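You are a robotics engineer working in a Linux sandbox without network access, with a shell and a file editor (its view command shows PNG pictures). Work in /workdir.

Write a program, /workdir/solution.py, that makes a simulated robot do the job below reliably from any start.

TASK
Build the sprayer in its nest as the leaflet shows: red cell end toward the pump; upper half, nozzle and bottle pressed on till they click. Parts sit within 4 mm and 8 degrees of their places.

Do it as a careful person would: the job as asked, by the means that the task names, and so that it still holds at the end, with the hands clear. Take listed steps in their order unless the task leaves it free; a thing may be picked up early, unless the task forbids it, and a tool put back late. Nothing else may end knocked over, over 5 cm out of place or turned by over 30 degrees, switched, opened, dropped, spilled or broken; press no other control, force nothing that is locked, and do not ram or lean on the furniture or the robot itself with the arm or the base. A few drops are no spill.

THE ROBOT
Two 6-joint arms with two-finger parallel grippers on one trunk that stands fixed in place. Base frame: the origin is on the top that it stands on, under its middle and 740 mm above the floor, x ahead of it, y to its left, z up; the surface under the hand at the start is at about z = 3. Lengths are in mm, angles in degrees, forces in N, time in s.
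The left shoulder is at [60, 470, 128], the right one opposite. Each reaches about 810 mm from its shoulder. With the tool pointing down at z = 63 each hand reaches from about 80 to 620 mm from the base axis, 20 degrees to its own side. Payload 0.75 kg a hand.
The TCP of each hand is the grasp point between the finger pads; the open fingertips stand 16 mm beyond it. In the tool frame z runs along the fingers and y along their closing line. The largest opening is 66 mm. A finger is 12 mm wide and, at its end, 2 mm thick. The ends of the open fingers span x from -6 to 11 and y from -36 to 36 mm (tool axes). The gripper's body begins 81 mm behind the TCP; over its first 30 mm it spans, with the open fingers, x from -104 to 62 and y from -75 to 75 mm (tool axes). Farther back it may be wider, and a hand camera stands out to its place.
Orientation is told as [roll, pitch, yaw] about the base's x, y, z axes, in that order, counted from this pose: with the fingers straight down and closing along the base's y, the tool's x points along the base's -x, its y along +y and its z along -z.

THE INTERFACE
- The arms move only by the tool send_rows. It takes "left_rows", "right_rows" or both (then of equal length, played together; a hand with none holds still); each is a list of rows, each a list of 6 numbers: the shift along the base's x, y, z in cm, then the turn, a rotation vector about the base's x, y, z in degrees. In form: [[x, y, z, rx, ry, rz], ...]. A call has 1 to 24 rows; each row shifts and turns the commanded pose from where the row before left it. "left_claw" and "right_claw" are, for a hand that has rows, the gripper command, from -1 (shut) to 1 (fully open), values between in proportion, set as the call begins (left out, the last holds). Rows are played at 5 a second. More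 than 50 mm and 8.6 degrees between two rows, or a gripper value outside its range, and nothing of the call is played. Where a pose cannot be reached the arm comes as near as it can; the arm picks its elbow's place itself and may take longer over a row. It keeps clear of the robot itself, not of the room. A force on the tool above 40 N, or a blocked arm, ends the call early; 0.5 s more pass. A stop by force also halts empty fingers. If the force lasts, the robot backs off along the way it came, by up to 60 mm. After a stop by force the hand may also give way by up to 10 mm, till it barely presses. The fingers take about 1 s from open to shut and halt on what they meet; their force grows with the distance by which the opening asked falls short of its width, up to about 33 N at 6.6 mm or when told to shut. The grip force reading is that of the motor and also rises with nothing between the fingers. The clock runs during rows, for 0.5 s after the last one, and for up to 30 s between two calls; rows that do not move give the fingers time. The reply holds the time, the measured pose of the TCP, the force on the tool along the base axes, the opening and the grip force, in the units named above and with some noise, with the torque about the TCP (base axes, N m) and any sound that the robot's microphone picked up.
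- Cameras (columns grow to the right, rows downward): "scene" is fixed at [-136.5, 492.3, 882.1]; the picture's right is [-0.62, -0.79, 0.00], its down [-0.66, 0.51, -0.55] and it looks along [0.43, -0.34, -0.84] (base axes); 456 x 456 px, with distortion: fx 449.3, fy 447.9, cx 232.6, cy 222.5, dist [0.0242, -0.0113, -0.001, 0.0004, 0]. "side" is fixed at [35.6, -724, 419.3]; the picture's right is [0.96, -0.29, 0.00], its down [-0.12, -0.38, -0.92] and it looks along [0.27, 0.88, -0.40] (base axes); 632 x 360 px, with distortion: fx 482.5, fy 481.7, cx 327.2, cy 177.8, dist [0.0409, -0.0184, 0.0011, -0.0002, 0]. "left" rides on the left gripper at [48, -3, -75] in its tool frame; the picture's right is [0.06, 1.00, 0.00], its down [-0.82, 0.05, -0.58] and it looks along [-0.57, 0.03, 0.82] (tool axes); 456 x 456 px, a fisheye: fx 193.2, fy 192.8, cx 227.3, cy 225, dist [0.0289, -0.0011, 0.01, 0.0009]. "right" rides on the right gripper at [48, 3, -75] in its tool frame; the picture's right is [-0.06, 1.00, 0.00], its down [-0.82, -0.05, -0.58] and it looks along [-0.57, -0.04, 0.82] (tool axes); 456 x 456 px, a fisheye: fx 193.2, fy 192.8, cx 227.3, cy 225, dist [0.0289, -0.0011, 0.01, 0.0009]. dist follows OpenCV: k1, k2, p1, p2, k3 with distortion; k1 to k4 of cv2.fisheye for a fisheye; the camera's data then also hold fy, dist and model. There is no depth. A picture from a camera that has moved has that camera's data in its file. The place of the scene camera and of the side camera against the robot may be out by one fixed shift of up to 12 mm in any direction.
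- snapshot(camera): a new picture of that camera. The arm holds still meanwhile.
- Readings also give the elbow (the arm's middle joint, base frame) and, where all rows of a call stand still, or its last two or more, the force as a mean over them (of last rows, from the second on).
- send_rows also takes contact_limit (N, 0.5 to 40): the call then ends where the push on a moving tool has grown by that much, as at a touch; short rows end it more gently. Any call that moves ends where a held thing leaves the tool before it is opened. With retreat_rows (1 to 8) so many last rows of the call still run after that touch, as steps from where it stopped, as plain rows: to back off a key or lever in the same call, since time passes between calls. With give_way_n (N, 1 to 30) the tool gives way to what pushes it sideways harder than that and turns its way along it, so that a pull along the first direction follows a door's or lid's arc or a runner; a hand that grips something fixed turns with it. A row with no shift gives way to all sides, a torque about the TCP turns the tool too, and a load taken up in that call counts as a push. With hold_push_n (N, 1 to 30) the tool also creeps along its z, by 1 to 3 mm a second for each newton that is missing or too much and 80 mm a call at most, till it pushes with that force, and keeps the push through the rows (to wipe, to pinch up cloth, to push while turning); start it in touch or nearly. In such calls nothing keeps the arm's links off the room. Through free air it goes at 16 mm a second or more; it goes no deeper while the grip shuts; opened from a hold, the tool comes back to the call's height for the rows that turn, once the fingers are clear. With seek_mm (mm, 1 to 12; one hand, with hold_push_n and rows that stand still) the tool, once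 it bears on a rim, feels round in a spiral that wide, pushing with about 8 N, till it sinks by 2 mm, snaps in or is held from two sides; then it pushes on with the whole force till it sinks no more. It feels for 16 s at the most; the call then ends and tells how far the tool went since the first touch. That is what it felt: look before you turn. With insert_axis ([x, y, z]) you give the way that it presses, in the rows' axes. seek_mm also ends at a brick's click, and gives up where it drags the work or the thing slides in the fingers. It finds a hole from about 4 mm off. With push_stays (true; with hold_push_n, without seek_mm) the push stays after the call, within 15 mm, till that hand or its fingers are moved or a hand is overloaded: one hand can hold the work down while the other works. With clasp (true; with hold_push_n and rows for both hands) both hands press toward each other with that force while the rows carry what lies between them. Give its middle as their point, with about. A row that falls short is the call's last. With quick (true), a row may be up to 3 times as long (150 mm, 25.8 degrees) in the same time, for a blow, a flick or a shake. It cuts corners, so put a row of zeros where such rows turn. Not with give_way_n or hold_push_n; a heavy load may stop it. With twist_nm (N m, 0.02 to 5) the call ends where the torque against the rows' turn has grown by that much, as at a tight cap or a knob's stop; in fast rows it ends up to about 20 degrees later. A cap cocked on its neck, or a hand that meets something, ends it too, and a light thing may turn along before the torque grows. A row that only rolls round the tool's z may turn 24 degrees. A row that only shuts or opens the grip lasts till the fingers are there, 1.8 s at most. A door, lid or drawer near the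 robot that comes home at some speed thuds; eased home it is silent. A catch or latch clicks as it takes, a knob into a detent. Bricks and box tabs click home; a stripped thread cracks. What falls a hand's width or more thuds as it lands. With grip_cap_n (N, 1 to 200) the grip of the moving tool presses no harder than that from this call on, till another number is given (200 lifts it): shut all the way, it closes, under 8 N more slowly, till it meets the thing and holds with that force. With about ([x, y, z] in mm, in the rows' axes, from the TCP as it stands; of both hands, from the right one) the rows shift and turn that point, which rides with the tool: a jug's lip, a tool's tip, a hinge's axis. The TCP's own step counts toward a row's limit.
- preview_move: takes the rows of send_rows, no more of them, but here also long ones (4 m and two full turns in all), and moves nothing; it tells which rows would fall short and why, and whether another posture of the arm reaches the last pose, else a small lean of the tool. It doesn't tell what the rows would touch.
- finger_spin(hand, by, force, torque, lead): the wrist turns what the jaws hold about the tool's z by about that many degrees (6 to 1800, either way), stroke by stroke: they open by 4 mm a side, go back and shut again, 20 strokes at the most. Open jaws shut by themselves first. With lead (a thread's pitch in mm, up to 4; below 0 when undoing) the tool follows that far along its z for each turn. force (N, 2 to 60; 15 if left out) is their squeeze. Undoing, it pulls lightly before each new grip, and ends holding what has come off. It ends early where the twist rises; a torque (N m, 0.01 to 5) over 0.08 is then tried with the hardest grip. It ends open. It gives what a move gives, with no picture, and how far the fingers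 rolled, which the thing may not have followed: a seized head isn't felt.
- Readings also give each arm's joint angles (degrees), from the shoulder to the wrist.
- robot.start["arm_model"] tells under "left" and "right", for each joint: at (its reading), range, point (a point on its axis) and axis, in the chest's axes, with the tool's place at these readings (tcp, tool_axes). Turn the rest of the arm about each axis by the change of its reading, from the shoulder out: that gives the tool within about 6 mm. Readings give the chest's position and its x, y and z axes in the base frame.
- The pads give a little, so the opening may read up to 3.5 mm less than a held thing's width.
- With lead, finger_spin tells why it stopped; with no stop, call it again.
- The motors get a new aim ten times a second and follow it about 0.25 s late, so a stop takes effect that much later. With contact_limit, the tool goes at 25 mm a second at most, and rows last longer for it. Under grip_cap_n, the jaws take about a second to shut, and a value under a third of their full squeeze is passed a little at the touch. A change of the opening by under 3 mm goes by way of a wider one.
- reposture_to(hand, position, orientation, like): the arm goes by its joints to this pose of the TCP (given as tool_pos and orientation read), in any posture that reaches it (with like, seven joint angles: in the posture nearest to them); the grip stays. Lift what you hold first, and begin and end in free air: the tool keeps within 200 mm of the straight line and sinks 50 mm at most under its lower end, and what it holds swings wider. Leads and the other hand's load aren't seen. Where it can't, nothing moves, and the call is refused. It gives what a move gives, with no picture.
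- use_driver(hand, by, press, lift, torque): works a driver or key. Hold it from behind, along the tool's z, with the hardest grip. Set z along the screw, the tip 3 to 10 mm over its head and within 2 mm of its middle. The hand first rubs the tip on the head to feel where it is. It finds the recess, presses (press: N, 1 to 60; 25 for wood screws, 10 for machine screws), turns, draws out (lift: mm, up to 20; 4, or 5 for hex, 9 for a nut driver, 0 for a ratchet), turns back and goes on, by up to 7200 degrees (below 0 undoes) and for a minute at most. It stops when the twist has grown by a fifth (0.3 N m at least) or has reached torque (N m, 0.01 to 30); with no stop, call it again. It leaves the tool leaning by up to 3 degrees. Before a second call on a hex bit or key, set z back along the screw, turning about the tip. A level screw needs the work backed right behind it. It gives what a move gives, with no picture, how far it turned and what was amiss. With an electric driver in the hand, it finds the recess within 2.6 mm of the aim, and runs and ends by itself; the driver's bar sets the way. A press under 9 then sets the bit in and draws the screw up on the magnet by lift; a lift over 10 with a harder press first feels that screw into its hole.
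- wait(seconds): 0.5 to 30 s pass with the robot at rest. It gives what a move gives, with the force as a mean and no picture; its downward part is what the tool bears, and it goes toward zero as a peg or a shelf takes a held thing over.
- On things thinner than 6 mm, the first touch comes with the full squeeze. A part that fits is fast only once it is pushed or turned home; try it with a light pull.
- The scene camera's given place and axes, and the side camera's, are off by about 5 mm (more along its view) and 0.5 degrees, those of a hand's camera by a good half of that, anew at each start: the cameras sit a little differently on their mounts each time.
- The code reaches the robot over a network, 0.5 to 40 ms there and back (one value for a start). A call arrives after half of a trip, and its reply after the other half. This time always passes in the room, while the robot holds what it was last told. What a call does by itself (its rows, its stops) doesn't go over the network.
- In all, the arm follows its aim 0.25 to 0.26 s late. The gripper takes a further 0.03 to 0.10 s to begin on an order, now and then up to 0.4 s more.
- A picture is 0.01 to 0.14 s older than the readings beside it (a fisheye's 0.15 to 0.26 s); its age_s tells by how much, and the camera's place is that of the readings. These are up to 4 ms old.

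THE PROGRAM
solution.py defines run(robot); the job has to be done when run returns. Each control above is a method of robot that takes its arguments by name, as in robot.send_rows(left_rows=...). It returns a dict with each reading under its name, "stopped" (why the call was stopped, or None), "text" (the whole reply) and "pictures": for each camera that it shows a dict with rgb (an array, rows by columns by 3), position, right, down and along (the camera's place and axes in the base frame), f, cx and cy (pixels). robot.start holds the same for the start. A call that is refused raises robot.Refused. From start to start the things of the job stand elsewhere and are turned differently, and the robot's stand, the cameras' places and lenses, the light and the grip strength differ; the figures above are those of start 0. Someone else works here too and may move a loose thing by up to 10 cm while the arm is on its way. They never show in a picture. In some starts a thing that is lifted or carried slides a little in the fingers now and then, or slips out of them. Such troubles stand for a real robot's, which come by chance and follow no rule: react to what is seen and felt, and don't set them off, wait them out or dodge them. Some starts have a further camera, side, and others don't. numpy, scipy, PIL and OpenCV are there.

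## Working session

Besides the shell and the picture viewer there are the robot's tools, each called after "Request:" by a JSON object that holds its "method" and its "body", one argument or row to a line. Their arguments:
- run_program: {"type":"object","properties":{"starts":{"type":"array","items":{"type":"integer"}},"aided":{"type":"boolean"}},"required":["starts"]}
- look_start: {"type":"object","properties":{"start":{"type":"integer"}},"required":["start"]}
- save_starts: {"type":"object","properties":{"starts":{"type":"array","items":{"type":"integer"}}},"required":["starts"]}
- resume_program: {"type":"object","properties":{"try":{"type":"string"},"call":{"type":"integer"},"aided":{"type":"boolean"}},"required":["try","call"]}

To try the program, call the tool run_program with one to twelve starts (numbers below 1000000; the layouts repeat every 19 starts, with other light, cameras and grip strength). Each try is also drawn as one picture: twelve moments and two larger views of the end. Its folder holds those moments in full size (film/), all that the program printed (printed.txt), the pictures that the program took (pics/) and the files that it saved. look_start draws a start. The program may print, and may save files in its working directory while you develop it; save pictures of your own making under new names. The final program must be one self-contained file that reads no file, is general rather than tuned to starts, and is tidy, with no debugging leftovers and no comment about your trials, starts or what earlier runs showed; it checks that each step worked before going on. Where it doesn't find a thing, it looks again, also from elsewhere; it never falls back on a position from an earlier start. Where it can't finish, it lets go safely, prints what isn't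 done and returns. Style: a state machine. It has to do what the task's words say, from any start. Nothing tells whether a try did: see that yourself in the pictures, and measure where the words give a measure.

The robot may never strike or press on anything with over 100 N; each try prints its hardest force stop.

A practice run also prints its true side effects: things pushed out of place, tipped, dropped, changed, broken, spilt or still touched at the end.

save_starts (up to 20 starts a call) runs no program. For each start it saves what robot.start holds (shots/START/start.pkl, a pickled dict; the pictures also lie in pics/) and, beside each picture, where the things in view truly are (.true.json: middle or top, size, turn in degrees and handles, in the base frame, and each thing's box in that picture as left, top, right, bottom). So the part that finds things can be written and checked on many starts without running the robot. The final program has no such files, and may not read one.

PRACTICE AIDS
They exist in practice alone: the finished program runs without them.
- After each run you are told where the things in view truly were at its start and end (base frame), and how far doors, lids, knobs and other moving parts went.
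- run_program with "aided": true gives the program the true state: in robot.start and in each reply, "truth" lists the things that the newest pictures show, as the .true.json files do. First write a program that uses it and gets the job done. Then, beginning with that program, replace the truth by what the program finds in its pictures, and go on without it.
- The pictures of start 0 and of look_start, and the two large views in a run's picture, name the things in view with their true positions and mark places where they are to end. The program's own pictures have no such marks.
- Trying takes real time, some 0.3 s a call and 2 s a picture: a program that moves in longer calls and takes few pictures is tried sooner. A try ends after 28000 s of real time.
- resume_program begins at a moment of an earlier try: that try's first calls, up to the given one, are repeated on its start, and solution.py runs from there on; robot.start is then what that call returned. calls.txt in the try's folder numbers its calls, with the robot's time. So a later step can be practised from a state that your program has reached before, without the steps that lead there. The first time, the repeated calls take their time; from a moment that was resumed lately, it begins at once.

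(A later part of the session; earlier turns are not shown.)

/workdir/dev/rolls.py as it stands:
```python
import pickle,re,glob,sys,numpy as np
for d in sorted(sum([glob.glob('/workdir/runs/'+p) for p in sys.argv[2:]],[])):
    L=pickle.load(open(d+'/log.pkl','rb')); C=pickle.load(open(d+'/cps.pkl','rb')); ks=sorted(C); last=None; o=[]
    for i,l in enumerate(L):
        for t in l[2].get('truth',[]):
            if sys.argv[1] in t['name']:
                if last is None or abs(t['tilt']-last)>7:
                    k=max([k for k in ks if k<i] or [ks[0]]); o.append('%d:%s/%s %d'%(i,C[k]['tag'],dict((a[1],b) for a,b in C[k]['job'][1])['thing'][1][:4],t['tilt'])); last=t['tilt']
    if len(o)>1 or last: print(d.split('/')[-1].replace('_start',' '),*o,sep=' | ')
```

Request:
{"method": "run_program", "body": {
  "starts": [133,142,125,126,127,128,129,130,131,152,161,134],
  "aided": true
}}

```text
start 133: the program ran to its end; ended at 853 s after 602 calls; force stops 0; side effects: none; picture: runs/059_start133/film.png
truly, at the start (base frame, mm): lower housing half middle [160.0, 266.0, 8.0], turned -68.0 degrees; sprayer pump middle [370.0, -110.0, 12.0], turned -8.0 degrees; purple battery cell middle [309.0, 49.0, 15.0], turned -113.0 degrees; flanged bottle collar middle [230.0, -211.0, 20.0], turned -90.0 degrees; black-keyed switch panel middle [395.0, -175.0, 23.0], turned 0.0 degrees; muzzle plate middle [395.0, -251.0, 23.0], turned 0.0 degrees; upper housing half middle [445.0, 387.0, 10.0], turned -85.0 degrees; spray nozzle middle [334.0, -277.0, 15.0], turned 0.0 degrees; sprayer bottle middle [239.0, -272.0, 24.0], turned -90.0 degrees; sprayer leaflet middle [552.0, -105.0, 133.0], turned -88.0 degrees
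truly, at the end (base frame, mm): lower housing half middle [284.0, 30.0, 18.0], turned -89.0 degrees; sprayer pump middle [343.0, 27.0, 28.0], turned -89.0 degrees; purple battery cell middle [245.0, 108.0, 23.0], turned -89.0 degrees; flanged bottle collar middle [317.0, -28.0, 28.0], turned -90.0 degrees; black-keyed switch panel middle [342.0, 123.0, 28.0], turned 1.0 degrees; muzzle plate middle [344.0, -69.0, 28.0], turned 1.0 degrees; upper housing half middle [283.0, 30.0, 38.0], turned -89.0 degrees; spray nozzle middle [345.0, -78.0, 28.0], turned 0.0 degrees; sprayer bottle middle [271.0, -28.0, 27.0], turned -90.0 degrees; sprayer leaflet middle [552.0, -105.0, 133.0], turned -88.0 degrees
Setback: the pump is not where it was
The sprayer is built.

start 142: the program ran to its end; ended at 820 s after 613 calls; force stops 0; side effects: none; picture: runs/059_start142/film.png
truly, at the start (base frame, mm): lower housing half middle [21.0, 251.0, 8.0], turned -69.0 degrees; sprayer pump middle [149.0, -106.0, 15.0], turned 28.0 degrees; purple battery cell middle [120.0, 7.0, 15.0], turned 76.0 degrees; flanged bottle collar middle [80.0, -211.0, 20.0], turned -90.0 degrees; black-keyed switch panel middle [245.0, -175.0, 23.0], turned 0.0 degrees; muzzle plate middle [245.0, -251.0, 23.0], turned 0.0 degrees; upper housing half middle [351.0, 405.0, 10.0], turned -139.0 degrees; spray nozzle middle [184.0, -277.0, 15.0], turned 0.0 degrees; sprayer bottle middle [89.0, -272.0, 24.0], turned -90.0 degrees; sprayer leaflet middle [424.0, -98.0, 133.0], turned -90.0 degrees
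truly, at the end (base frame, mm): lower housing half middle [134.0, 31.0, 18.0], turned -89.0 degrees; sprayer pump middle [193.0, 30.0, 28.0], turned -89.0 degrees; purple battery cell middle [93.0, 109.0, 23.0], turned -89.0 degrees; flanged bottle collar middle [167.0, -27.0, 28.0], turned -90.0 degrees; black-keyed switch panel middle [192.0, 125.0, 28.0], turned 1.0 degrees; muzzle plate middle [195.0, -68.0, 28.0], turned 1.0 degrees; upper housing half middle [134.0, 31.0, 38.0], turned -89.0 degrees; spray nozzle middle [195.0, -77.0, 28.0], turned 0.0 degrees; sprayer bottle middle [121.0, -27.0, 27.0], turned -90.0 degrees; sprayer leaflet middle [424.0, -98.0, 133.0], turned -90.0 degrees
truly, parts that move: door lever turns from 0 (shut) to 40 (open) degrees: -0 at the start, -0 to -0 on the way, -0 at the end
Setback: the lower half has swung in the fingers
The sprayer is built.

start 125: the program ran to its end; ended at 683 s after 517 calls; force stops 0; side effects: none; picture: runs/059_start125/film.png
truly, at the start (base frame, mm): lower housing half middle [259.0, 277.0, 8.0], turned -96.0 degrees; sprayer pump middle [360.0, -369.0, 12.0], turned 90.0 degrees; purple battery cell middle [286.0, -7.0, 15.0], turned 163.0 degrees; flanged bottle collar middle [230.0, -211.0, 20.0], turned -90.0 degrees; black-keyed switch panel middle [395.0, -175.0, 23.0], turned 0.0 degrees; muzzle plate middle [395.0, -251.0, 23.0], turned 0.0 degrees; upper housing half middle [544.0, 235.0, 10.0], turned 91.0 degrees; spray nozzle middle [334.0, -277.0, 15.0], turned 0.0 degrees; sprayer bottle middle [239.0, -272.0, 24.0], turned -90.0 degrees; sprayer leaflet middle [557.0, -107.0, 133.0], turned -91.0 degrees
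truly, at the end (base frame, mm): lower housing half middle [283.0, 29.0, 18.0], turned -89.0 degrees; sprayer pump middle [343.0, 28.0, 28.0], turned -89.0 degrees; purple battery cell middle [245.0, 108.0, 23.0], turned -89.0 degrees; flanged bottle collar middle [316.0, -29.0, 28.0], turned -90.0 degrees; black-keyed switch panel middle [342.0, 123.0, 28.0], turned 1.0 degrees; muzzle plate middle [344.0, -69.0, 28.0], turned 0.0 degrees; upper housing half middle [283.0, 29.0, 38.0], turned -90.0 degrees; spray nozzle middle [343.0, -79.0, 28.0], turned -1.0 degrees; sprayer bottle middle [271.0, -29.0, 27.0], turned -90.0 degrees; sprayer leaflet middle [557.0, -107.0, 133.0], turned -91.0 degrees
The sprayer is built.

start 126: the program ran to its end; ended at 652 s after 490 calls; force stops 0; side effects: none; picture: runs/059_start126/film.png
truly, at the start (base frame, mm): lower housing half middle [345.0, 250.0, 8.0], turned -55.0 degrees; sprayer pump middle [99.0, -108.0, 12.0], turned -34.0 degrees; purple battery cell middle [293.0, -87.0, 15.0], turned 179.0 degrees; flanged bottle collar middle [280.0, -261.0, 20.0], turned -90.0 degrees; black-keyed switch panel middle [445.0, -224.0, 23.0], turned 0.0 degrees; muzzle plate middle [445.0, -301.0, 23.0], turned 0.0 degrees; upper housing half middle [611.0, 258.0, 10.0], turned 81.0 degrees; spray nozzle middle [384.0, -327.0, 15.0], turned 0.0 degrees; sprayer bottle middle [289.0, -322.0, 24.0], turned -90.0 degrees; sprayer leaflet middle [615.0, -108.0, 133.0], turned -93.0 degrees
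truly, at the end (base frame, mm): lower housing half middle [334.0, -20.0, 18.0], turned -89.0 degrees; sprayer pump middle [393.0, -22.0, 28.0], turned -89.0 degrees; purple battery cell middle [294.0, 58.0, 23.0], turned -89.0 degrees; flanged bottle collar middle [367.0, -78.0, 28.0], turned -91.0 degrees; black-keyed switch panel middle [392.0, 73.0, 28.0], turned 1.0 degrees; muzzle plate middle [394.0, -119.0, 28.0], turned 0.0 degrees; upper housing half middle [333.0, -20.0, 38.0], turned -90.0 degrees; spray nozzle middle [394.0, -128.0, 28.0], turned 1.0 degrees; sprayer bottle middle [321.0, -78.0, 27.0], turned -91.0 degrees
The sprayer is built.

start 127: the program ran to its end; ended at 743 s after 570 calls; force stops 0; side effects: none; picture: runs/059_start127/film.png
truly, at the start (base frame, mm): lower housing half middle [175.0, 196.0, 8.0], turned -53.0 degrees; sprayer pump middle [119.0, -49.0, 20.0], turned -68.0 degrees; purple battery cell middle [172.0, 33.0, 15.0], turned 86.0 degrees; flanged bottle collar middle [130.0, -261.0, 20.0], turned -90.0 degrees; black-keyed switch panel middle [295.0, -224.0, 23.0], turned 0.0 degrees; muzzle plate middle [295.0, -301.0, 23.0], turned 0.0 degrees; upper housing half middle [437.0, 384.0, 10.0], turned 104.0 degrees; spray nozzle middle [234.0, -327.0, 15.0], turned 0.0 degrees; sprayer bottle middle [139.0, -322.0, 24.0], turned -90.0 degrees; sprayer leaflet middle [454.0, -139.0, 133.0], turned -85.0 degrees
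truly, at the end (base frame, mm): lower housing half middle [184.0, -20.0, 18.0], turned -89.0 degrees; sprayer pump middle [243.0, -23.0, 28.0], turned -90.0 degrees; purple battery cell middle [143.0, 60.0, 23.0], turned -90.0 degrees; flanged bottle collar middle [217.0, -77.0, 28.0], turned -90.0 degrees; black-keyed switch panel middle [242.0, 75.0, 28.0], turned 1.0 degrees; muzzle plate middle [245.0, -118.0, 28.0], turned 1.0 degrees; upper housing half middle [183.0, -20.0, 38.0], turned -89.0 degrees; spray nozzle middle [245.0, -128.0, 27.0], turned 0.0 degrees; sprayer bottle middle [171.0, -77.0, 27.0], turned -90.0 degrees; sprayer leaflet middle [454.0, -139.0, 133.0], turned -85.0 degrees
truly, parts that move: door lever turns from 0 (shut) to 40 (open) degrees: -0 at the start, -0 to -0 on the way, -0 at the end
The sprayer is built.

start 128: the program ran to its end; ended at 802 s after 558 calls; force stops 0; side effects: none; picture: runs/059_start128/film.png
truly, at the start (base frame, mm): lower housing half middle [219.0, 317.0, 8.0], turned -98.0 degrees; sprayer pump middle [267.0, -96.0, 20.0], turned -116.0 degrees; purple battery cell middle [181.0, -362.0, 7.0], turned -112.0 degrees; flanged bottle collar middle [180.0, -211.0, 20.0], turned -90.0 degrees; black-keyed switch panel middle [345.0, -175.0, 23.0], turned 0.0 degrees; muzzle plate middle [345.0, -251.0, 23.0], turned 0.0 degrees; upper housing half middle [468.0, 330.0, 10.0], turned 22.0 degrees; spray nozzle middle [284.0, -277.0, 15.0], turned 0.0 degrees; sprayer bottle middle [189.0, -272.0, 24.0], turned -90.0 degrees; sprayer leaflet middle [498.0, -26.0, 133.0], turned -87.0 degrees
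truly, at the end (base frame, mm): lower housing half middle [233.0, 31.0, 18.0], turned -89.0 degrees; sprayer pump middle [293.0, 26.0, 28.0], turned -89.0 degrees; purple battery cell middle [192.0, 111.0, 23.0], turned -90.0 degrees; flanged bottle collar middle [267.0, -27.0, 28.0], turned -91.0 degrees; black-keyed switch panel middle [292.0, 125.0, 28.0], turned 1.0 degrees; muzzle plate middle [294.0, -68.0, 28.0], turned 1.0 degrees; upper housing half middle [233.0, 31.0, 38.0], turned -89.0 degrees; spray nozzle middle [294.0, -77.0, 28.0], turned 0.0 degrees; sprayer bottle middle [221.0, -26.0, 27.0], turned -91.0 degrees; sprayer leaflet middle [498.0, -26.0, 133.0], turned -87.0 degrees
Setback: the lower half has swung in the fingers
The sprayer is built.

start 129: the program ran to its end; ended at 711 s after 518 calls; force stops 0; side effects: none; picture: runs/059_start129/film.png
truly, at the start (base frame, mm): lower housing half middle [141.0, 260.0, 8.0], turned -71.0 degrees; sprayer pump middle [200.0, -77.0, 20.0], turned 127.0 degrees; purple battery cell middle [267.0, -357.0, 7.0], turned -45.0 degrees; flanged bottle collar middle [180.0, -211.0, 20.0], turned -90.0 degrees; black-keyed switch panel middle [345.0, -174.0, 23.0], turned 0.0 degrees; muzzle plate middle [345.0, -251.0, 23.0], turned 0.0 degrees; upper housing half middle [504.0, 313.0, 10.0], turned 22.0 degrees; spray nozzle middle [284.0, -277.0, 15.0], turned 0.0 degrees; sprayer bottle middle [189.0, -272.0, 24.0], turned -90.0 degrees; sprayer leaflet middle [519.0, -96.0, 133.0], turned -86.0 degrees
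truly, at the end (base frame, mm): lower housing half middle [234.0, 30.0, 18.0], turned -89.0 degrees; sprayer pump middle [293.0, 28.0, 28.0], turned -89.0 degrees; purple battery cell middle [193.0, 109.0, 23.0], turned -89.0 degrees; flanged bottle collar middle [267.0, -28.0, 28.0], turned -91.0 degrees; black-keyed switch panel middle [292.0, 124.0, 28.0], turned 0.0 degrees; muzzle plate middle [295.0, -68.0, 28.0], turned 1.0 degrees; upper housing half middle [233.0, 30.0, 38.0], turned -89.0 degrees; spray nozzle middle [295.0, -78.0, 27.0], turned 0.0 degrees; sprayer bottle middle [221.0, -27.0, 27.0], turned -91.0 degrees; sprayer leaflet middle [519.0, -96.0, 133.0], turned -86.0 degrees
Setback: the upper half is not where it was
The sprayer is built.

start 130: the program ran to its end; ended at 764 s after 631 calls; force stops 0; side effects: none; picture: runs/059_start130/film.png
truly, at the start (base frame, mm): lower housing half middle [222.0, 252.0, 8.0], turned -76.0 degrees; sprayer pump middle [269.0, -192.0, 18.0], turned 89.0 degrees; purple battery cell middle [344.0, -112.0, 11.0], turned -134.0 degrees; flanged bottle collar middle [180.0, -211.0, 20.0], turned -90.0 degrees; black-keyed switch panel middle [345.0, -175.0, 23.0], turned 0.0 degrees; muzzle plate middle [345.0, -251.0, 23.0], turned 0.0 degrees; upper housing half middle [479.0, 363.0, 10.0], turned 97.0 degrees; spray nozzle middle [284.0, -277.0, 15.0], turned 0.0 degrees; sprayer bottle middle [189.0, -272.0, 24.0], turned -90.0 degrees; sprayer leaflet middle [521.0, -76.0, 133.0], turned -89.0 degrees
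truly, at the end (base frame, mm): lower housing half middle [234.0, 32.0, 18.0], turned -89.0 degrees; sprayer pump middle [293.0, 32.0, 28.0], turned -89.0 degrees; purple battery cell middle [193.0, 115.0, 23.0], turned 86.0 degrees; flanged bottle collar middle [267.0, -25.0, 28.0], turned -89.0 degrees; black-keyed switch panel middle [292.0, 127.0, 28.0], turned 1.0 degrees; muzzle plate middle [294.0, -66.0, 28.0], turned 1.0 degrees; upper housing half middle [233.0, 32.0, 38.0], turned -90.0 degrees; spray nozzle middle [294.0, -75.0, 27.0], turned -1.0 degrees; sprayer bottle middle [221.0, -26.0, 27.0], turned -89.0 degrees; sprayer leaflet middle [521.0, -76.0, 133.0], turned -89.0 degrees
Setback: the muzzle plate does not go down into its groove
The sprayer is built.

start 131: the program ran to its end; ended at 716 s after 522 calls; force stops 0; side effects: none; picture: runs/059_start131/film.png
truly, at the start (base frame, mm): lower housing half middle [277.0, 322.0, 8.0], turned -112.0 degrees; sprayer pump middle [357.0, 67.0, 20.0], turned 143.0 degrees; purple battery cell middle [440.0, -129.0, 13.0], turned -79.0 degrees; flanged bottle collar middle [280.0, -211.0, 20.0], turned -90.0 degrees; black-keyed switch panel middle [445.0, -174.0, 23.0], turned 0.0 degrees; muzzle plate middle [445.0, -251.0, 23.0], turned 0.0 degrees; upper housing half middle [527.0, 366.0, 10.0], turned -89.0 degrees; spray nozzle middle [384.0, -277.0, 15.0], turned 0.0 degrees; sprayer bottle middle [289.0, -272.0, 24.0], turned -90.0 degrees; sprayer leaflet middle [610.0, -74.0, 133.0], turned -86.0 degrees
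truly, at the end (base frame, mm): lower housing half middle [334.0, 30.0, 18.0], turned -90.0 degrees; sprayer pump middle [393.0, 25.0, 28.0], turned -89.0 degrees; purple battery cell middle [295.0, 109.0, 23.0], turned -90.0 degrees; flanged bottle collar middle [367.0, -28.0, 28.0], turned -91.0 degrees; black-keyed switch panel middle [393.0, 123.0, 28.0], turned 0.0 degrees; muzzle plate middle [394.0, -69.0, 28.0], turned 0.0 degrees; upper housing half middle [334.0, 30.0, 38.0], turned -90.0 degrees; spray nozzle middle [394.0, -79.0, 27.0], turned 0.0 degrees; sprayer bottle middle [321.0, -27.0, 27.0], turned -91.0 degrees
Setback: the cell is not where it was
The sprayer is built.

start 152: the program ran to its end; ended at 894 s after 693 calls; force stops 0; side effects: none; picture: runs/059_start152/film.png
truly, at the start (base frame, mm): lower housing half middle [160.0, 266.0, 8.0], turned -68.0 degrees; sprayer pump middle [370.0, -110.0, 12.0], turned -8.0 degrees; purple battery cell middle [309.0, 49.0, 15.0], turned -113.0 degrees; flanged bottle collar middle [230.0, -211.0, 20.0], turned -90.0 degrees; black-keyed switch panel middle [395.0, -175.0, 23.0], turned 0.0 degrees; muzzle plate middle [395.0, -251.0, 23.0], turned 0.0 degrees; upper housing half middle [445.0, 387.0, 10.0], turned -85.0 degrees; spray nozzle middle [334.0, -277.0, 15.0], turned 0.0 degrees; sprayer bottle middle [239.0, -272.0, 24.0], turned -90.0 degrees; sprayer leaflet middle [552.0, -105.0, 133.0], turned -88.0 degrees
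truly, at the end (base frame, mm): lower housing half middle [284.0, 30.0, 18.0], turned -89.0 degrees; sprayer pump middle [344.0, 29.0, 28.0], turned -89.0 degrees; purple battery cell middle [245.0, 109.0, 23.0], turned -89.0 degrees; flanged bottle collar middle [317.0, -28.0, 28.0], turned -90.0 degrees; black-keyed switch panel middle [343.0, 124.0, 28.0], turned 1.0 degrees; muzzle plate middle [345.0, -69.0, 28.0], turned 0.0 degrees; upper housing half middle [284.0, 30.0, 38.0], turned -90.0 degrees; spray nozzle middle [345.0, -78.0, 27.0], turned 0.0 degrees; sprayer bottle middle [272.0, -28.0, 27.0], turned -90.0 degrees; sprayer leaflet middle [552.0, -105.0, 133.0], turned -88.0 degrees
truly, parts that move: door lever turns from 0 (shut) to 40 (open) degrees: -0 at the start, -0 to -0 on the way, -0 at the end
The sprayer is built.

start 161: the program ran to its end; ended at 808 s after 586 calls; force stops 0; side effects: none; picture: runs/059_start161/film.png
truly, at the start (base frame, mm): lower housing half middle [21.0, 251.0, 8.0], turned -69.0 degrees; sprayer pump middle [149.0, -106.0, 15.0], turned 28.0 degrees; purple battery cell middle [120.0, 7.0, 15.0], turned 76.0 degrees; flanged bottle collar middle [80.0, -211.0, 20.0], turned -90.0 degrees; black-keyed switch panel middle [245.0, -174.0, 23.0], turned 0.0 degrees; muzzle plate middle [245.0, -251.0, 23.0], turned 0.0 degrees; upper housing half middle [351.0, 405.0, 10.0], turned -139.0 degrees; spray nozzle middle [184.0, -277.0, 15.0], turned 0.0 degrees; sprayer bottle middle [89.0, -272.0, 24.0], turned -90.0 degrees; sprayer leaflet middle [424.0, -98.0, 133.0], turned -90.0 degrees
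truly, at the end (base frame, mm): lower housing half middle [134.0, 30.0, 18.0], turned -89.0 degrees; sprayer pump middle [193.0, 30.0, 28.0], turned -89.0 degrees; purple battery cell middle [93.0, 110.0, 23.0], turned -91.0 degrees; flanged bottle collar middle [167.0, -27.0, 28.0], turned -90.0 degrees; black-keyed switch panel middle [191.0, 125.0, 28.0], turned 2.0 degrees; muzzle plate middle [195.0, -68.0, 28.0], turned 1.0 degrees; upper housing half middle [134.0, 30.0, 38.0], turned -89.0 degrees; spray nozzle middle [195.0, -77.0, 28.0], turned 0.0 degrees; sprayer bottle middle [122.0, -27.0, 27.0], turned -90.0 degrees; sprayer leaflet middle [424.0, -98.0, 133.0], turned -90.0 degrees
truly, parts that move: door lever turns from 0 (shut) to 40 (open) degrees: -0 at the start, -0 to -0 on the way, -0 at the end
Setback: the lower half has swung in the fingers
The sprayer is built.

start 134: the program ran to its end; ended at 669 s after 499 calls; force stops 0; side effects: none; picture: runs/059_start134/film.png
truly, at the start (base frame, mm): lower housing half middle [142.0, 186.0, 8.0], turned -64.0 degrees; sprayer pump middle [96.0, -175.0, 12.0], turned 114.0 degrees; purple battery cell middle [303.0, -473.0, 7.0], turned -128.0 degrees; flanged bottle collar middle [230.0, -261.0, 20.0], turned -90.0 degrees; black-keyed switch panel middle [395.0, -224.0, 23.0], turned 0.0 degrees; muzzle plate middle [395.0, -301.0, 23.0], turned 0.0 degrees; upper housing half middle [470.0, 399.0, 10.0], turned 76.0 degrees; spray nozzle middle [334.0, -327.0, 15.0], turned 0.0 degrees; sprayer bottle middle [239.0, -322.0, 24.0], turned -90.0 degrees; sprayer leaflet middle [560.0, -90.0, 133.0], turned -92.0 degrees
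truly, at the end (base frame, mm): lower housing half middle [284.0, -19.0, 18.0], turned -89.0 degrees; purple battery cell middle [244.0, 60.0, 23.0], turned -89.0 degrees; flanged bottle collar middle [317.0, -77.0, 28.0], turned -90.0 degrees; black-keyed switch panel middle [342.0, 75.0, 28.0], turned 0.0 degrees; muzzle plate middle [344.0, -118.0, 28.0], turned 1.0 degrees; upper housing half middle [283.0, -19.0, 38.0], turned -90.0 degrees; spray nozzle middle [344.0, -127.0, 27.0], turned 1.0 degrees; sprayer bottle middle [271.0, -77.0, 27.0], turned -90.0 degrees; sprayer leaflet middle [560.0, -90.0, 133.0], turned -92.0 degrees
truly, parts that move: door lever turns from 0 (shut) to 40 (open) degrees: -0 at the start, -0 to -0 on the way, -0 at the end
The sprayer is built.
```

```bash
cd /workdir && python dev/rolls.py pump "059_*" 2>&1 | tail -30; grep -h rolls runs/059_*/dbg.txt | head -40; cat mk.sh; wc -l src/*.py
```

```text
059 133 | 0:take_bearings/nest 90 | 150:park/pump 60 | 178:park/pump 30 | 204:park/pump 1
059 142 | 0:take_bearings/nest 55 | 59:park/pump 64 | 190:park/pump 29 | 219:park/pump 2
059 152 | 0:take_bearings/nest 90 | 159:park/pump 60 | 188:park/pump 30 | 199:park/pump 22 | 220:park/pump 10 | 244:fetch/pump 2
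059 161 | 0:take_bearings/nest 55 | 180:park/pump 25 | 189:park/pump 14 | 269:slot/coll 6
   rolls [  3  15 -27  11  27  83  28   5 -36 -18 -13  10] T [360, -369, 12] 90 0 [0, 24]
   rolls [-20   0  -4   4  23  71  30   8   4 -12  -5   2] T [99, -108, 12] -34 0 [0, 24]
   rolls [ -3   1  -9 -13  -1  37  -9   9  13  17   5  -4] T [133, -84, 20] -90 0 [8, 32]
   rolls [  4   7  -6   3  28  98  16  29  74  21   9 -21] T [133, -84, 20] -90 0 [8, 32]
   rolls [-14   7   5 -14  25 135  28  33  89  15  11 -26] T [133, -84, 20] -90 0 [8, 32]
   rolls [ -6 -14 -16 -33  17  52  17 -12   1  11   8   0] T [186, -36, 20] -90 0 [8, 32]
   rolls [  5 -23 -28 -10  39 112  42  12  61  11   7 -20] T [186, -36, 20] -90 0 [8, 32]
   rolls [-24 -10 -32 -24   4  60  15 -17 -15 -25 -35  -1] T [200, -77, 20] 127 0 [8, 32]
   rolls [  0   9 -28  -3  25  83  24   6 -32 -12 -24   9] T [269, -192, 18] 89 0 [6, 30]
   rolls [-31 -22  -7 -23   3  35  13 -22  15 -11 -18 -11] T [284, -35, 20] -90 0 [8, 32]
   rolls [-62 -25 -18 -34   2  67  36 -43  14 -24 -55 -35] T [284, -35, 20] -90 0 [8, 32]
   rolls [-57 -33 -20 -37  38 101  56 -35  19 -33 -74 -48] T [284, -35, 20] -90 0 [8, 32]
   rolls [-18 -29  10 -31 -34 -40 -24  -8  43 -11  -8 -27] T [136, 113, 12] -90 90 [0, 24]
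   rolls [-35 -42  -5 -64 -11 -20 -56  -4 104 -29 -40 -59] T [136, 113, 12] -90 90 [0, 24]
   rolls [-14 -10 -24   3 -20 -33  -2  69 -28 -16 -29  15] T [219, -21, 20] 179 60 [4, 36]
   rolls [ -3 -12 -18 -15   1   7  70 -14 -24 -16 -30 -16] T [222, -22, 20] 179 30 [4, 36]
   rolls [ -9   6 -20 -17  15  71  24  -1 -27 -23 -23   4] T [219, -21, 20] 180 0 [8, 32]
   rolls [-15   6 -26 -25   8  63  15   7 -28 -17 -23  -1] T [219, -21, 20] 180 0 [8, 32]
   rolls [-14   1 -35   0  10  63  22  -1 -22 -24 -15 -16] T [96, -175, 12] 114 0 [0, 24]
   rolls [ 19  14  14  37 -20 -11 -32  20  18 -16  -7 -10] T [235, 190, 12] -89 64 [-4, 29]
   rolls [ 13  36  59  94 -36 -29 -35  18   4  -9  14 -28] T [235, 190, 12] -89 64 [-4, 29]
   rolls [  0 -10   5  54  68  33  18  55   2 -11  11   6] T [209, 191, 12] -90 27 [-4, 29]
   rolls [  6   1   4  58 158  45   3  35  60   6  -3  -7] T [209, 191, 12] -90 27 [-4, 29]
   rolls [-12   5  -6 -11  13  62  21  22   9 -11  -7  34] T [186, 194, 12] -90 0 [0, 24]
   rolls [  1   7  -2   3  66 126  53  38  68  -9 -11  11] T [186, 194, 12] -90 0 [0, 24]
   rolls [  0 -21  10 -32 -34 -29 -18  -5  43   1  -7  -9] T [134, 141, 12] -90 90 [0, 24]
   rolls [-28 -40  -6 -71 -33 -23 -35   4 122 -37 -39 -41] T [134, 141, 12] -90 90 [0, 24]
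   rolls [ -7 -12 -25  -1 -23   0 -13  48   2  -6  -6  -1] T [209, 191, 14] -89 60 [-4, 32]
   rolls [-15   9 -14 -18   9   7  14  -3   3 -10 -14 -18] T [234, 192, 13] -89 22 [-3, 29]
   rolls [-15  -2 -24  -3 -12  35  85  12  26 -14 -34 -39] T [234, 192, 13] -89 22 [-3, 29]
   rolls [-22   7 -15 -25   4  50   7   6   5 -14  -6  -1] T [231, 191, 12] -90 4 [0, 25]
   rolls [ 10  -6   1  77  -7 -40 -37  51   1  -4 -20 -14] T [234, 190, 12] -89 54 [-4, 29]
   rolls [ -2  15 -20 127 -14 -53 -43  32 -18   0 -30 -30] T [234, 190, 12] -89 54 [-4, 29]
   rolls [-19   9  13   2  22  42  17   3  12  -3 -12 -13] T [208, 192, 12] -90 14 [-2, 27]
   rolls [-34  -4   5  -9  89  95  18   9  57 -22 -30 -43] T [208, 192, 12] -90 14 [-2, 27]
   rolls [-49 -22   6 -16 130 156  28  13  48 -45 -60 -44] T [208, 192, 12] -90 14 [-2, 27]
#!/bin/sh
cd /workdir; cat src/[a-h]_*.py dev/devlog.py $3 > solution.py; [ -n "$1" ] && echo "RESUME = ('$1', $2)" >> solution.py; python -m py_compile solution.py
   129 src/a_geom.py
    85 src/b_shapes.py
   266 src/c_vision.py
   240 src/d_arm.py
   126 src/e_parts.py
   458 src/f_cell.py
   579 src/g_job.py
  1883 total
```

```bash
cd /workdir && cat src/a_*.py src/b_*.py
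```

```text
import itertools
import math

import cv2
import numpy as np
from scipy.spatial import ConvexHull
from scipy.spatial.transform import Rotation

RAD = math.pi / 180
DOWN = np.diag([-1.0, 1.0, -1.0, 1.0])


# ---------------------------------------------------------------- geometry (mm, degrees)

def frame(place=(0, 0, 0), turn=(0, 0, 0)):
    """A pose from a place and a rotation vector."""
    pose = np.eye(4)
    pose[:3, :3] = cv2.Rodrigues(np.asarray(turn, float) * RAD)[0]
    pose[:3, 3] = place
    return pose


def spin(x=0.0, y=0.0, z=0.0):
    return frame(turn=(x, y, z))


def inv(pose):
    back = np.eye(4)
    back[:3, :3] = pose[:3, :3].T
    back[:3, 3] = -pose[:3, :3].T @ pose[:3, 3]
    return back


def carry(pose, points):
    return np.asarray(points, float) @ pose[:3, :3].T + pose[:3, 3]


def gap(to, start):
    """Shift and rotation vector, in the base axes, that lead from one pose to another."""
    turn = Rotation.from_matrix(to[:3, :3] @ start[:3, :3].T).as_rotvec() / RAD
    return np.r_[to[:3, 3] - start[:3, 3], turn]


def moved(pose, step):
    """The pose shifted and, given six numbers, also turned about itself, in the base axes."""
    new = pose.copy()
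    new[:3, 3] += step[:3]
    if len(step) > 3:
        new[:3, :3] = frame(turn=step[3:])[:3, :3] @ pose[:3, :3]
    return new


def raised(pose, height):
    return moved(pose, (0, 0, height))


def norm(vectors):
    return np.linalg.norm(vectors, axis=-1)


def unit(vectors):
    return vectors / np.maximum(norm(vectors), 1e-9)[..., None]


def heading(pose):
    return math.atan2(pose[1, 0], pose[0, 0]) / RAD


def box(x0, x1, y0, y1, z0, z1):
    return np.array([[x, y, z] for x in (x0, x1) for y in (y0, y1) for z in (z0, z1)], float)


def lathe(axis, *rings, centre=(0, 0, 0)):
    """A round body about the x (0) or y (1) axis, from (station, radius) pairs."""
    angle = np.arange(24) * 15 * RAD
    points = np.vstack([np.c_[np.full(24, at), r * np.cos(angle), r * np.sin(angle)] for at, r in rings])
    return (points[:, [1, 0, 2]] if axis else points) + centre


class Shape:
    """A body made of convex solids, each with the tint that sets it off from its background."""

    def __init__(self, *solids):
        self.solids, self.tints = solids, np.array([tint for tint, _ in solids])
        self.points = np.vstack([points for _, points in solids])
        planes, edges, first, count = [], [], [0], 0
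        for number, (_, points) in enumerate(solids):
            hull = ConvexHull(points)
            _, kept, face = np.unique(hull.equations.round(5), axis=0, return_index=True, return_inverse=True)
            face = face.ravel() + first[-1]
            for i, (corners, beside) in enumerate(zip(hull.simplices + count, hull.neighbors)):
                edges += [(corners[k - 1], corners[k - 2], face[i], face[j], number)
                          for k, j in enumerate(beside) if face[i] < face[j]]
            planes.append(hull.equations[kept])
            first.append(first[-1] + len(kept))
            count += len(points)
        self.planes, self.edges, self.first = np.vstack(planes), np.array(edges), first[:-1]

    def outline(self, eye, spacing):
        """Points spread over the solids' outlines as seen from the eye, their outward directions and solids."""
        facing = self.planes[:, :3] @ eye + self.planes[:, 3] > 0
        edges = self.edges[(facing[self.edges[:, 2]] != facing[self.edges[:, 3]]) & (self.tints[self.edges[:, 4]] != '')]
        a, b = self.points[edges[:, 0]], self.points[edges[:, 1]]
        length = norm(unit(b - eye) - unit(a - eye))
        reach = np.r_[0, np.cumsum(length)]
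        along = np.arange(spacing / 2, reach[-1], spacing)
        i = np.searchsorted(reach, along) - 1
        share = (along - reach[i]) / length[i]
        points = a[i] + (b[i] - a[i]) * share[:, None]
        out = unit(np.cross(b[i] - a[i], points - eye))
        bulge = self.planes[edges[i, 2], :3] + self.planes[edges[i, 3], :3]
        return points, out * np.sign((out * bulge).sum(1))[:, None], edges[i, 4]

    def pierced(self, eye, points, margin=0.0):
        """Where the ray to each point enters each solid, as a share of its length; inf where it misses."""
        rate = (points - eye) @ self.planes[:, :3].T
        at = (margin - self.planes[:, 3] - self.planes[:, :3] @ eye) / np.where(np.abs(rate) < 1e-9, 1e-9, rate)
        enter = np.maximum.reduceat(np.where(rate <= -1e-9, at, 0), self.first, axis=1)
        leave = np.minimum.reduceat(np.where(rate > -1e-9, at, np.inf), self.first, axis=1)
        return np.where(enter < leave, enter, np.inf)

    def from_above(self, pose, count=90):
        """The outline of the body in this pose as it shows from straight above: points, outward directions, tints."""
        eye = carry(inv(pose), pose[:3, 3] + [0, 0, 3000])
        points, out, solids = self.outline(eye, np.ptp(self.points, axis=0).max() / 3000 / 40)
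        tints, depth = self.tints[solids], self.pierced(eye, points + out)
        shows = np.flatnonzero(~(((tints[:, None] == self.tints) & np.isfinite(depth)) | (depth < 1)).any(1))
        shows = shows[np.linspace(0, len(shows) - 1, min(count, len(shows))).astype(int)]
        return carry(pose, points[shows]), out[shows] @ pose[:3, :3].T, tints[shows]


# ---------------------------------------------------------------- shapes of the things, in their own frames

def finger_shape(opening):
    """Both fingers in the tool frame: a wedge at the end of each, and an envelope of the rest."""
    tip = [[-1.7, 0.1, 15.4], [7.7, 0.1, 15.4], [-1.7, 2.6, 15.4], [7.7, 2.6, 15.4],
           [-20, 5.2, -35], [15, 5.2, -35], [-20, 24.3, -35], [17.8, 24.3, -35]]
    root = [[-9, 7.5, 0], [10.6, 7.5, 0], [-21, 4, -33], [-32, 4, -70], [25, 4, -70], [-32, 42, -70], [25, 42, -70],
            [18, 28, -33]]
    return Shape(*[(tint, (np.array(points) + [0, opening / 2, 0]) * [1, side, 1]) for side in (-1, 1)
                   for tint, points in (('dark', tip), ('', root), ('', box(-30, 19, 22, 90, -80, -35)))])


def slab(length, width, height, centre=(0, 0, 0)):
    """A grey plate; the skirt leaves out its lower edges, which lie in shade."""
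    x, y = length / 2, width / 2
    return [('grey', box(-x, x, -y, y, 0, height) + centre), ('', box(-x - 2, x + 2, -y - 2, y + 2, 0, 1) + centre)]


def post(x, y, angle):
    """One of the nest's chamfered posts, by the middle of its inner face and the way that it stands off."""
    profile = [(0, 8), (7.1, 8), (7.1, 25.8), (3, 25.8), (0, 22.8)]
    return 'dark', carry(frame((x, y, 0), (0, 0, angle)), [[out, side, z] for out, z in profile for side in (-5.6, 5.6)])


def oval(angles, width, height, power):
    """Points (x, z) on a rounded oval."""
    wave = np.c_[np.cos(angles * RAD), np.sin(angles * RAD)]
    return np.sign(wave) * np.abs(wave) ** (2 / power) * [width, height]


def trough(outer, inner, y0, y1):
    """A thin wall between two (x, z) curves, drawn out along y, as convex strips."""
    return [np.array([[x, y, z] for x, z in np.r_[outer[i:i + 2], inner[i:i + 2]] for y in (y0, y1)])
            for i in range(len(outer) - 1)]


def housing(side, depth, power, profile, *extras):
    """A housing half, below (-1) or above (1) the parting plane: barrel along y, handle toward -x."""
    angles = np.linspace(0, 180, 11)
    solids = trough(oval(angles, 31, depth, power), oval(angles, 28.5, depth - 2.5, power), -99.8, 99.8)
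    angles = np.linspace(0, 180, 7)
    solids += [carry(frame((0, -58.2, 0), (0, 0, 90)), strip)
               for strip in trough(oval(angles, 14, 14, 2), oval(angles, 13, 13, 2), 26, 34.5)]
    outer = np.array([(-30, 88.8), (-85.5, 92.4), (-143.6, 96.4), (-149.4, 95), (-149.8, 31.4), (-145, 20.2),
                      (-136.4, 11.6), (-123.4, 8.1), (-75, 5.1), (-30, 2.2)])
    inner = np.array([(-30, 53), (-61.4, 56.4), (-121, 59.2), (-131.5, 55.5), (-135.2, 39.5), (-131.1, 30.4),
                      (-124, 24), (-110.8, 22), (-75, 20.4), (-30, 18.6)])
    across = unit(outer - inner)
    for i in range(len(outer) - 1):
        solids.append(np.array([[*point, z] for inset, z in profile for k in (i, i + 1)
                                for point in (outer[k] - inset * across[k], inner[k] + inset * across[k])]))
    solids.append(np.array([[x, y, z] for inset, z in profile for x in (-30, inset - 43) for y in (10, 70)]))
    for y, fillet in ((54, -6), (19.2, 7.4)):
        solids.append(np.array([[*point, z] for point in ((-43, y), (-43 - abs(fillet), y), (-43, y + fillet))
                                for _, z in profile[:2]]))
    return Shape(*[('shell', solid * [1, 1, side]) for solid in solids + list(extras)])


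def end_plate(half_thickness):
    rim = oval(np.arange(28) * 360 / 28, 28.1, 16.8, 2.46)
    return 'white', np.array([[x, y, z] for x, z in rim for y in (-half_thickness, half_thickness)])


NEST_AND_TRAY = Shape(*slab(220.4, 240.2, 8), *slab(269.1, 179.3, 6, (20, -245.6, 0)),
                      ('dark', box(-85.6, 8, 64.4, 88, 8, 13.4)), ('dark', box(-66.4, 7.7, 9.3, 15.9, 8, 13.4)),
                      post(90.6, 89.3, 0), post(90.4, -82.1, 0), post(25.8, -86.2, 180),
                      post(-5.9, 2.3, -90), post(-79.9, 98.2, 90), post(-93.2, 59.9, 180))
LOWER = housing(-1, 17.9, 2.5, [(-0.2, 0), (0.1, 1), (5, 13.5)], box(29, 32.6, -11.7, 79.6, 0, 3.4))
UPPER = housing(1, 18.9, 2.74, [(0.2, 0), (0.4, 10.7), (1.5, 12.6)])
CLOSED = Shape(*LOWER.solids, *[(tint, points + [0, 0, 0.8]) for tint, points in UPPER.solids])
CELL = Shape(('cell', lathe(0, (-24.3, 7), (24.3, 7))))
PUMP = Shape(('any', lathe(0, (-30, 11.4), (-29, 12.2), (1, 12.2))), ('white', lathe(0, (1, 12.5), (28.5, 12.5), (29.5, 11.5))),
             ('dark', lathe(0, (20, 12.6), (22, 12.6))))
PIPES = Shape(('', lathe(0, (-30, 12.4), (29.5, 12.4))), ('white', lathe(0, (28, 2.2), (40.3, 2.2), centre=(0, 5.1, 4.2))),
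              ('any', lathe(0, (28, 2.9), (46, 2.9), centre=(0, -3.2, 0.9))),
              ('any', lathe(0, (45.4, 5.3), (59, 5.3), (62.6, 3.8), centre=(0, -3.2, 0.9))))
COLLAR = Shape(('white', lathe(0, (-11.3, 12.2), (11.3, 12.2))), ('white', lathe(0, (-11.3, 13.2), (-8.3, 13.2))),
               ('white', lathe(0, (8.3, 13.2), (11.3, 13.2))))
MUZZLE = Shape(end_plate(2.4), ('white', lathe(1, (-2.4, 3.9), (-9.7, 3.9), (-10.7, 2.9))))
PANEL = Shape(end_plate(3.0))
NOZZLE = Shape(('blue', lathe(1, (10, 8.45), (-6.7, 8.45), (-9.8, 5.6), (-10.1, 1.5))))
BOTTLE = Shape(('pale', lathe(0, (-54.5, 16), (-51, 18), (18.8, 18), (30.4, 9.4))),
               ('pale', lathe(0, (30.4, 9.4), (52.3, 9.4), (53.8, 8.2))))
```

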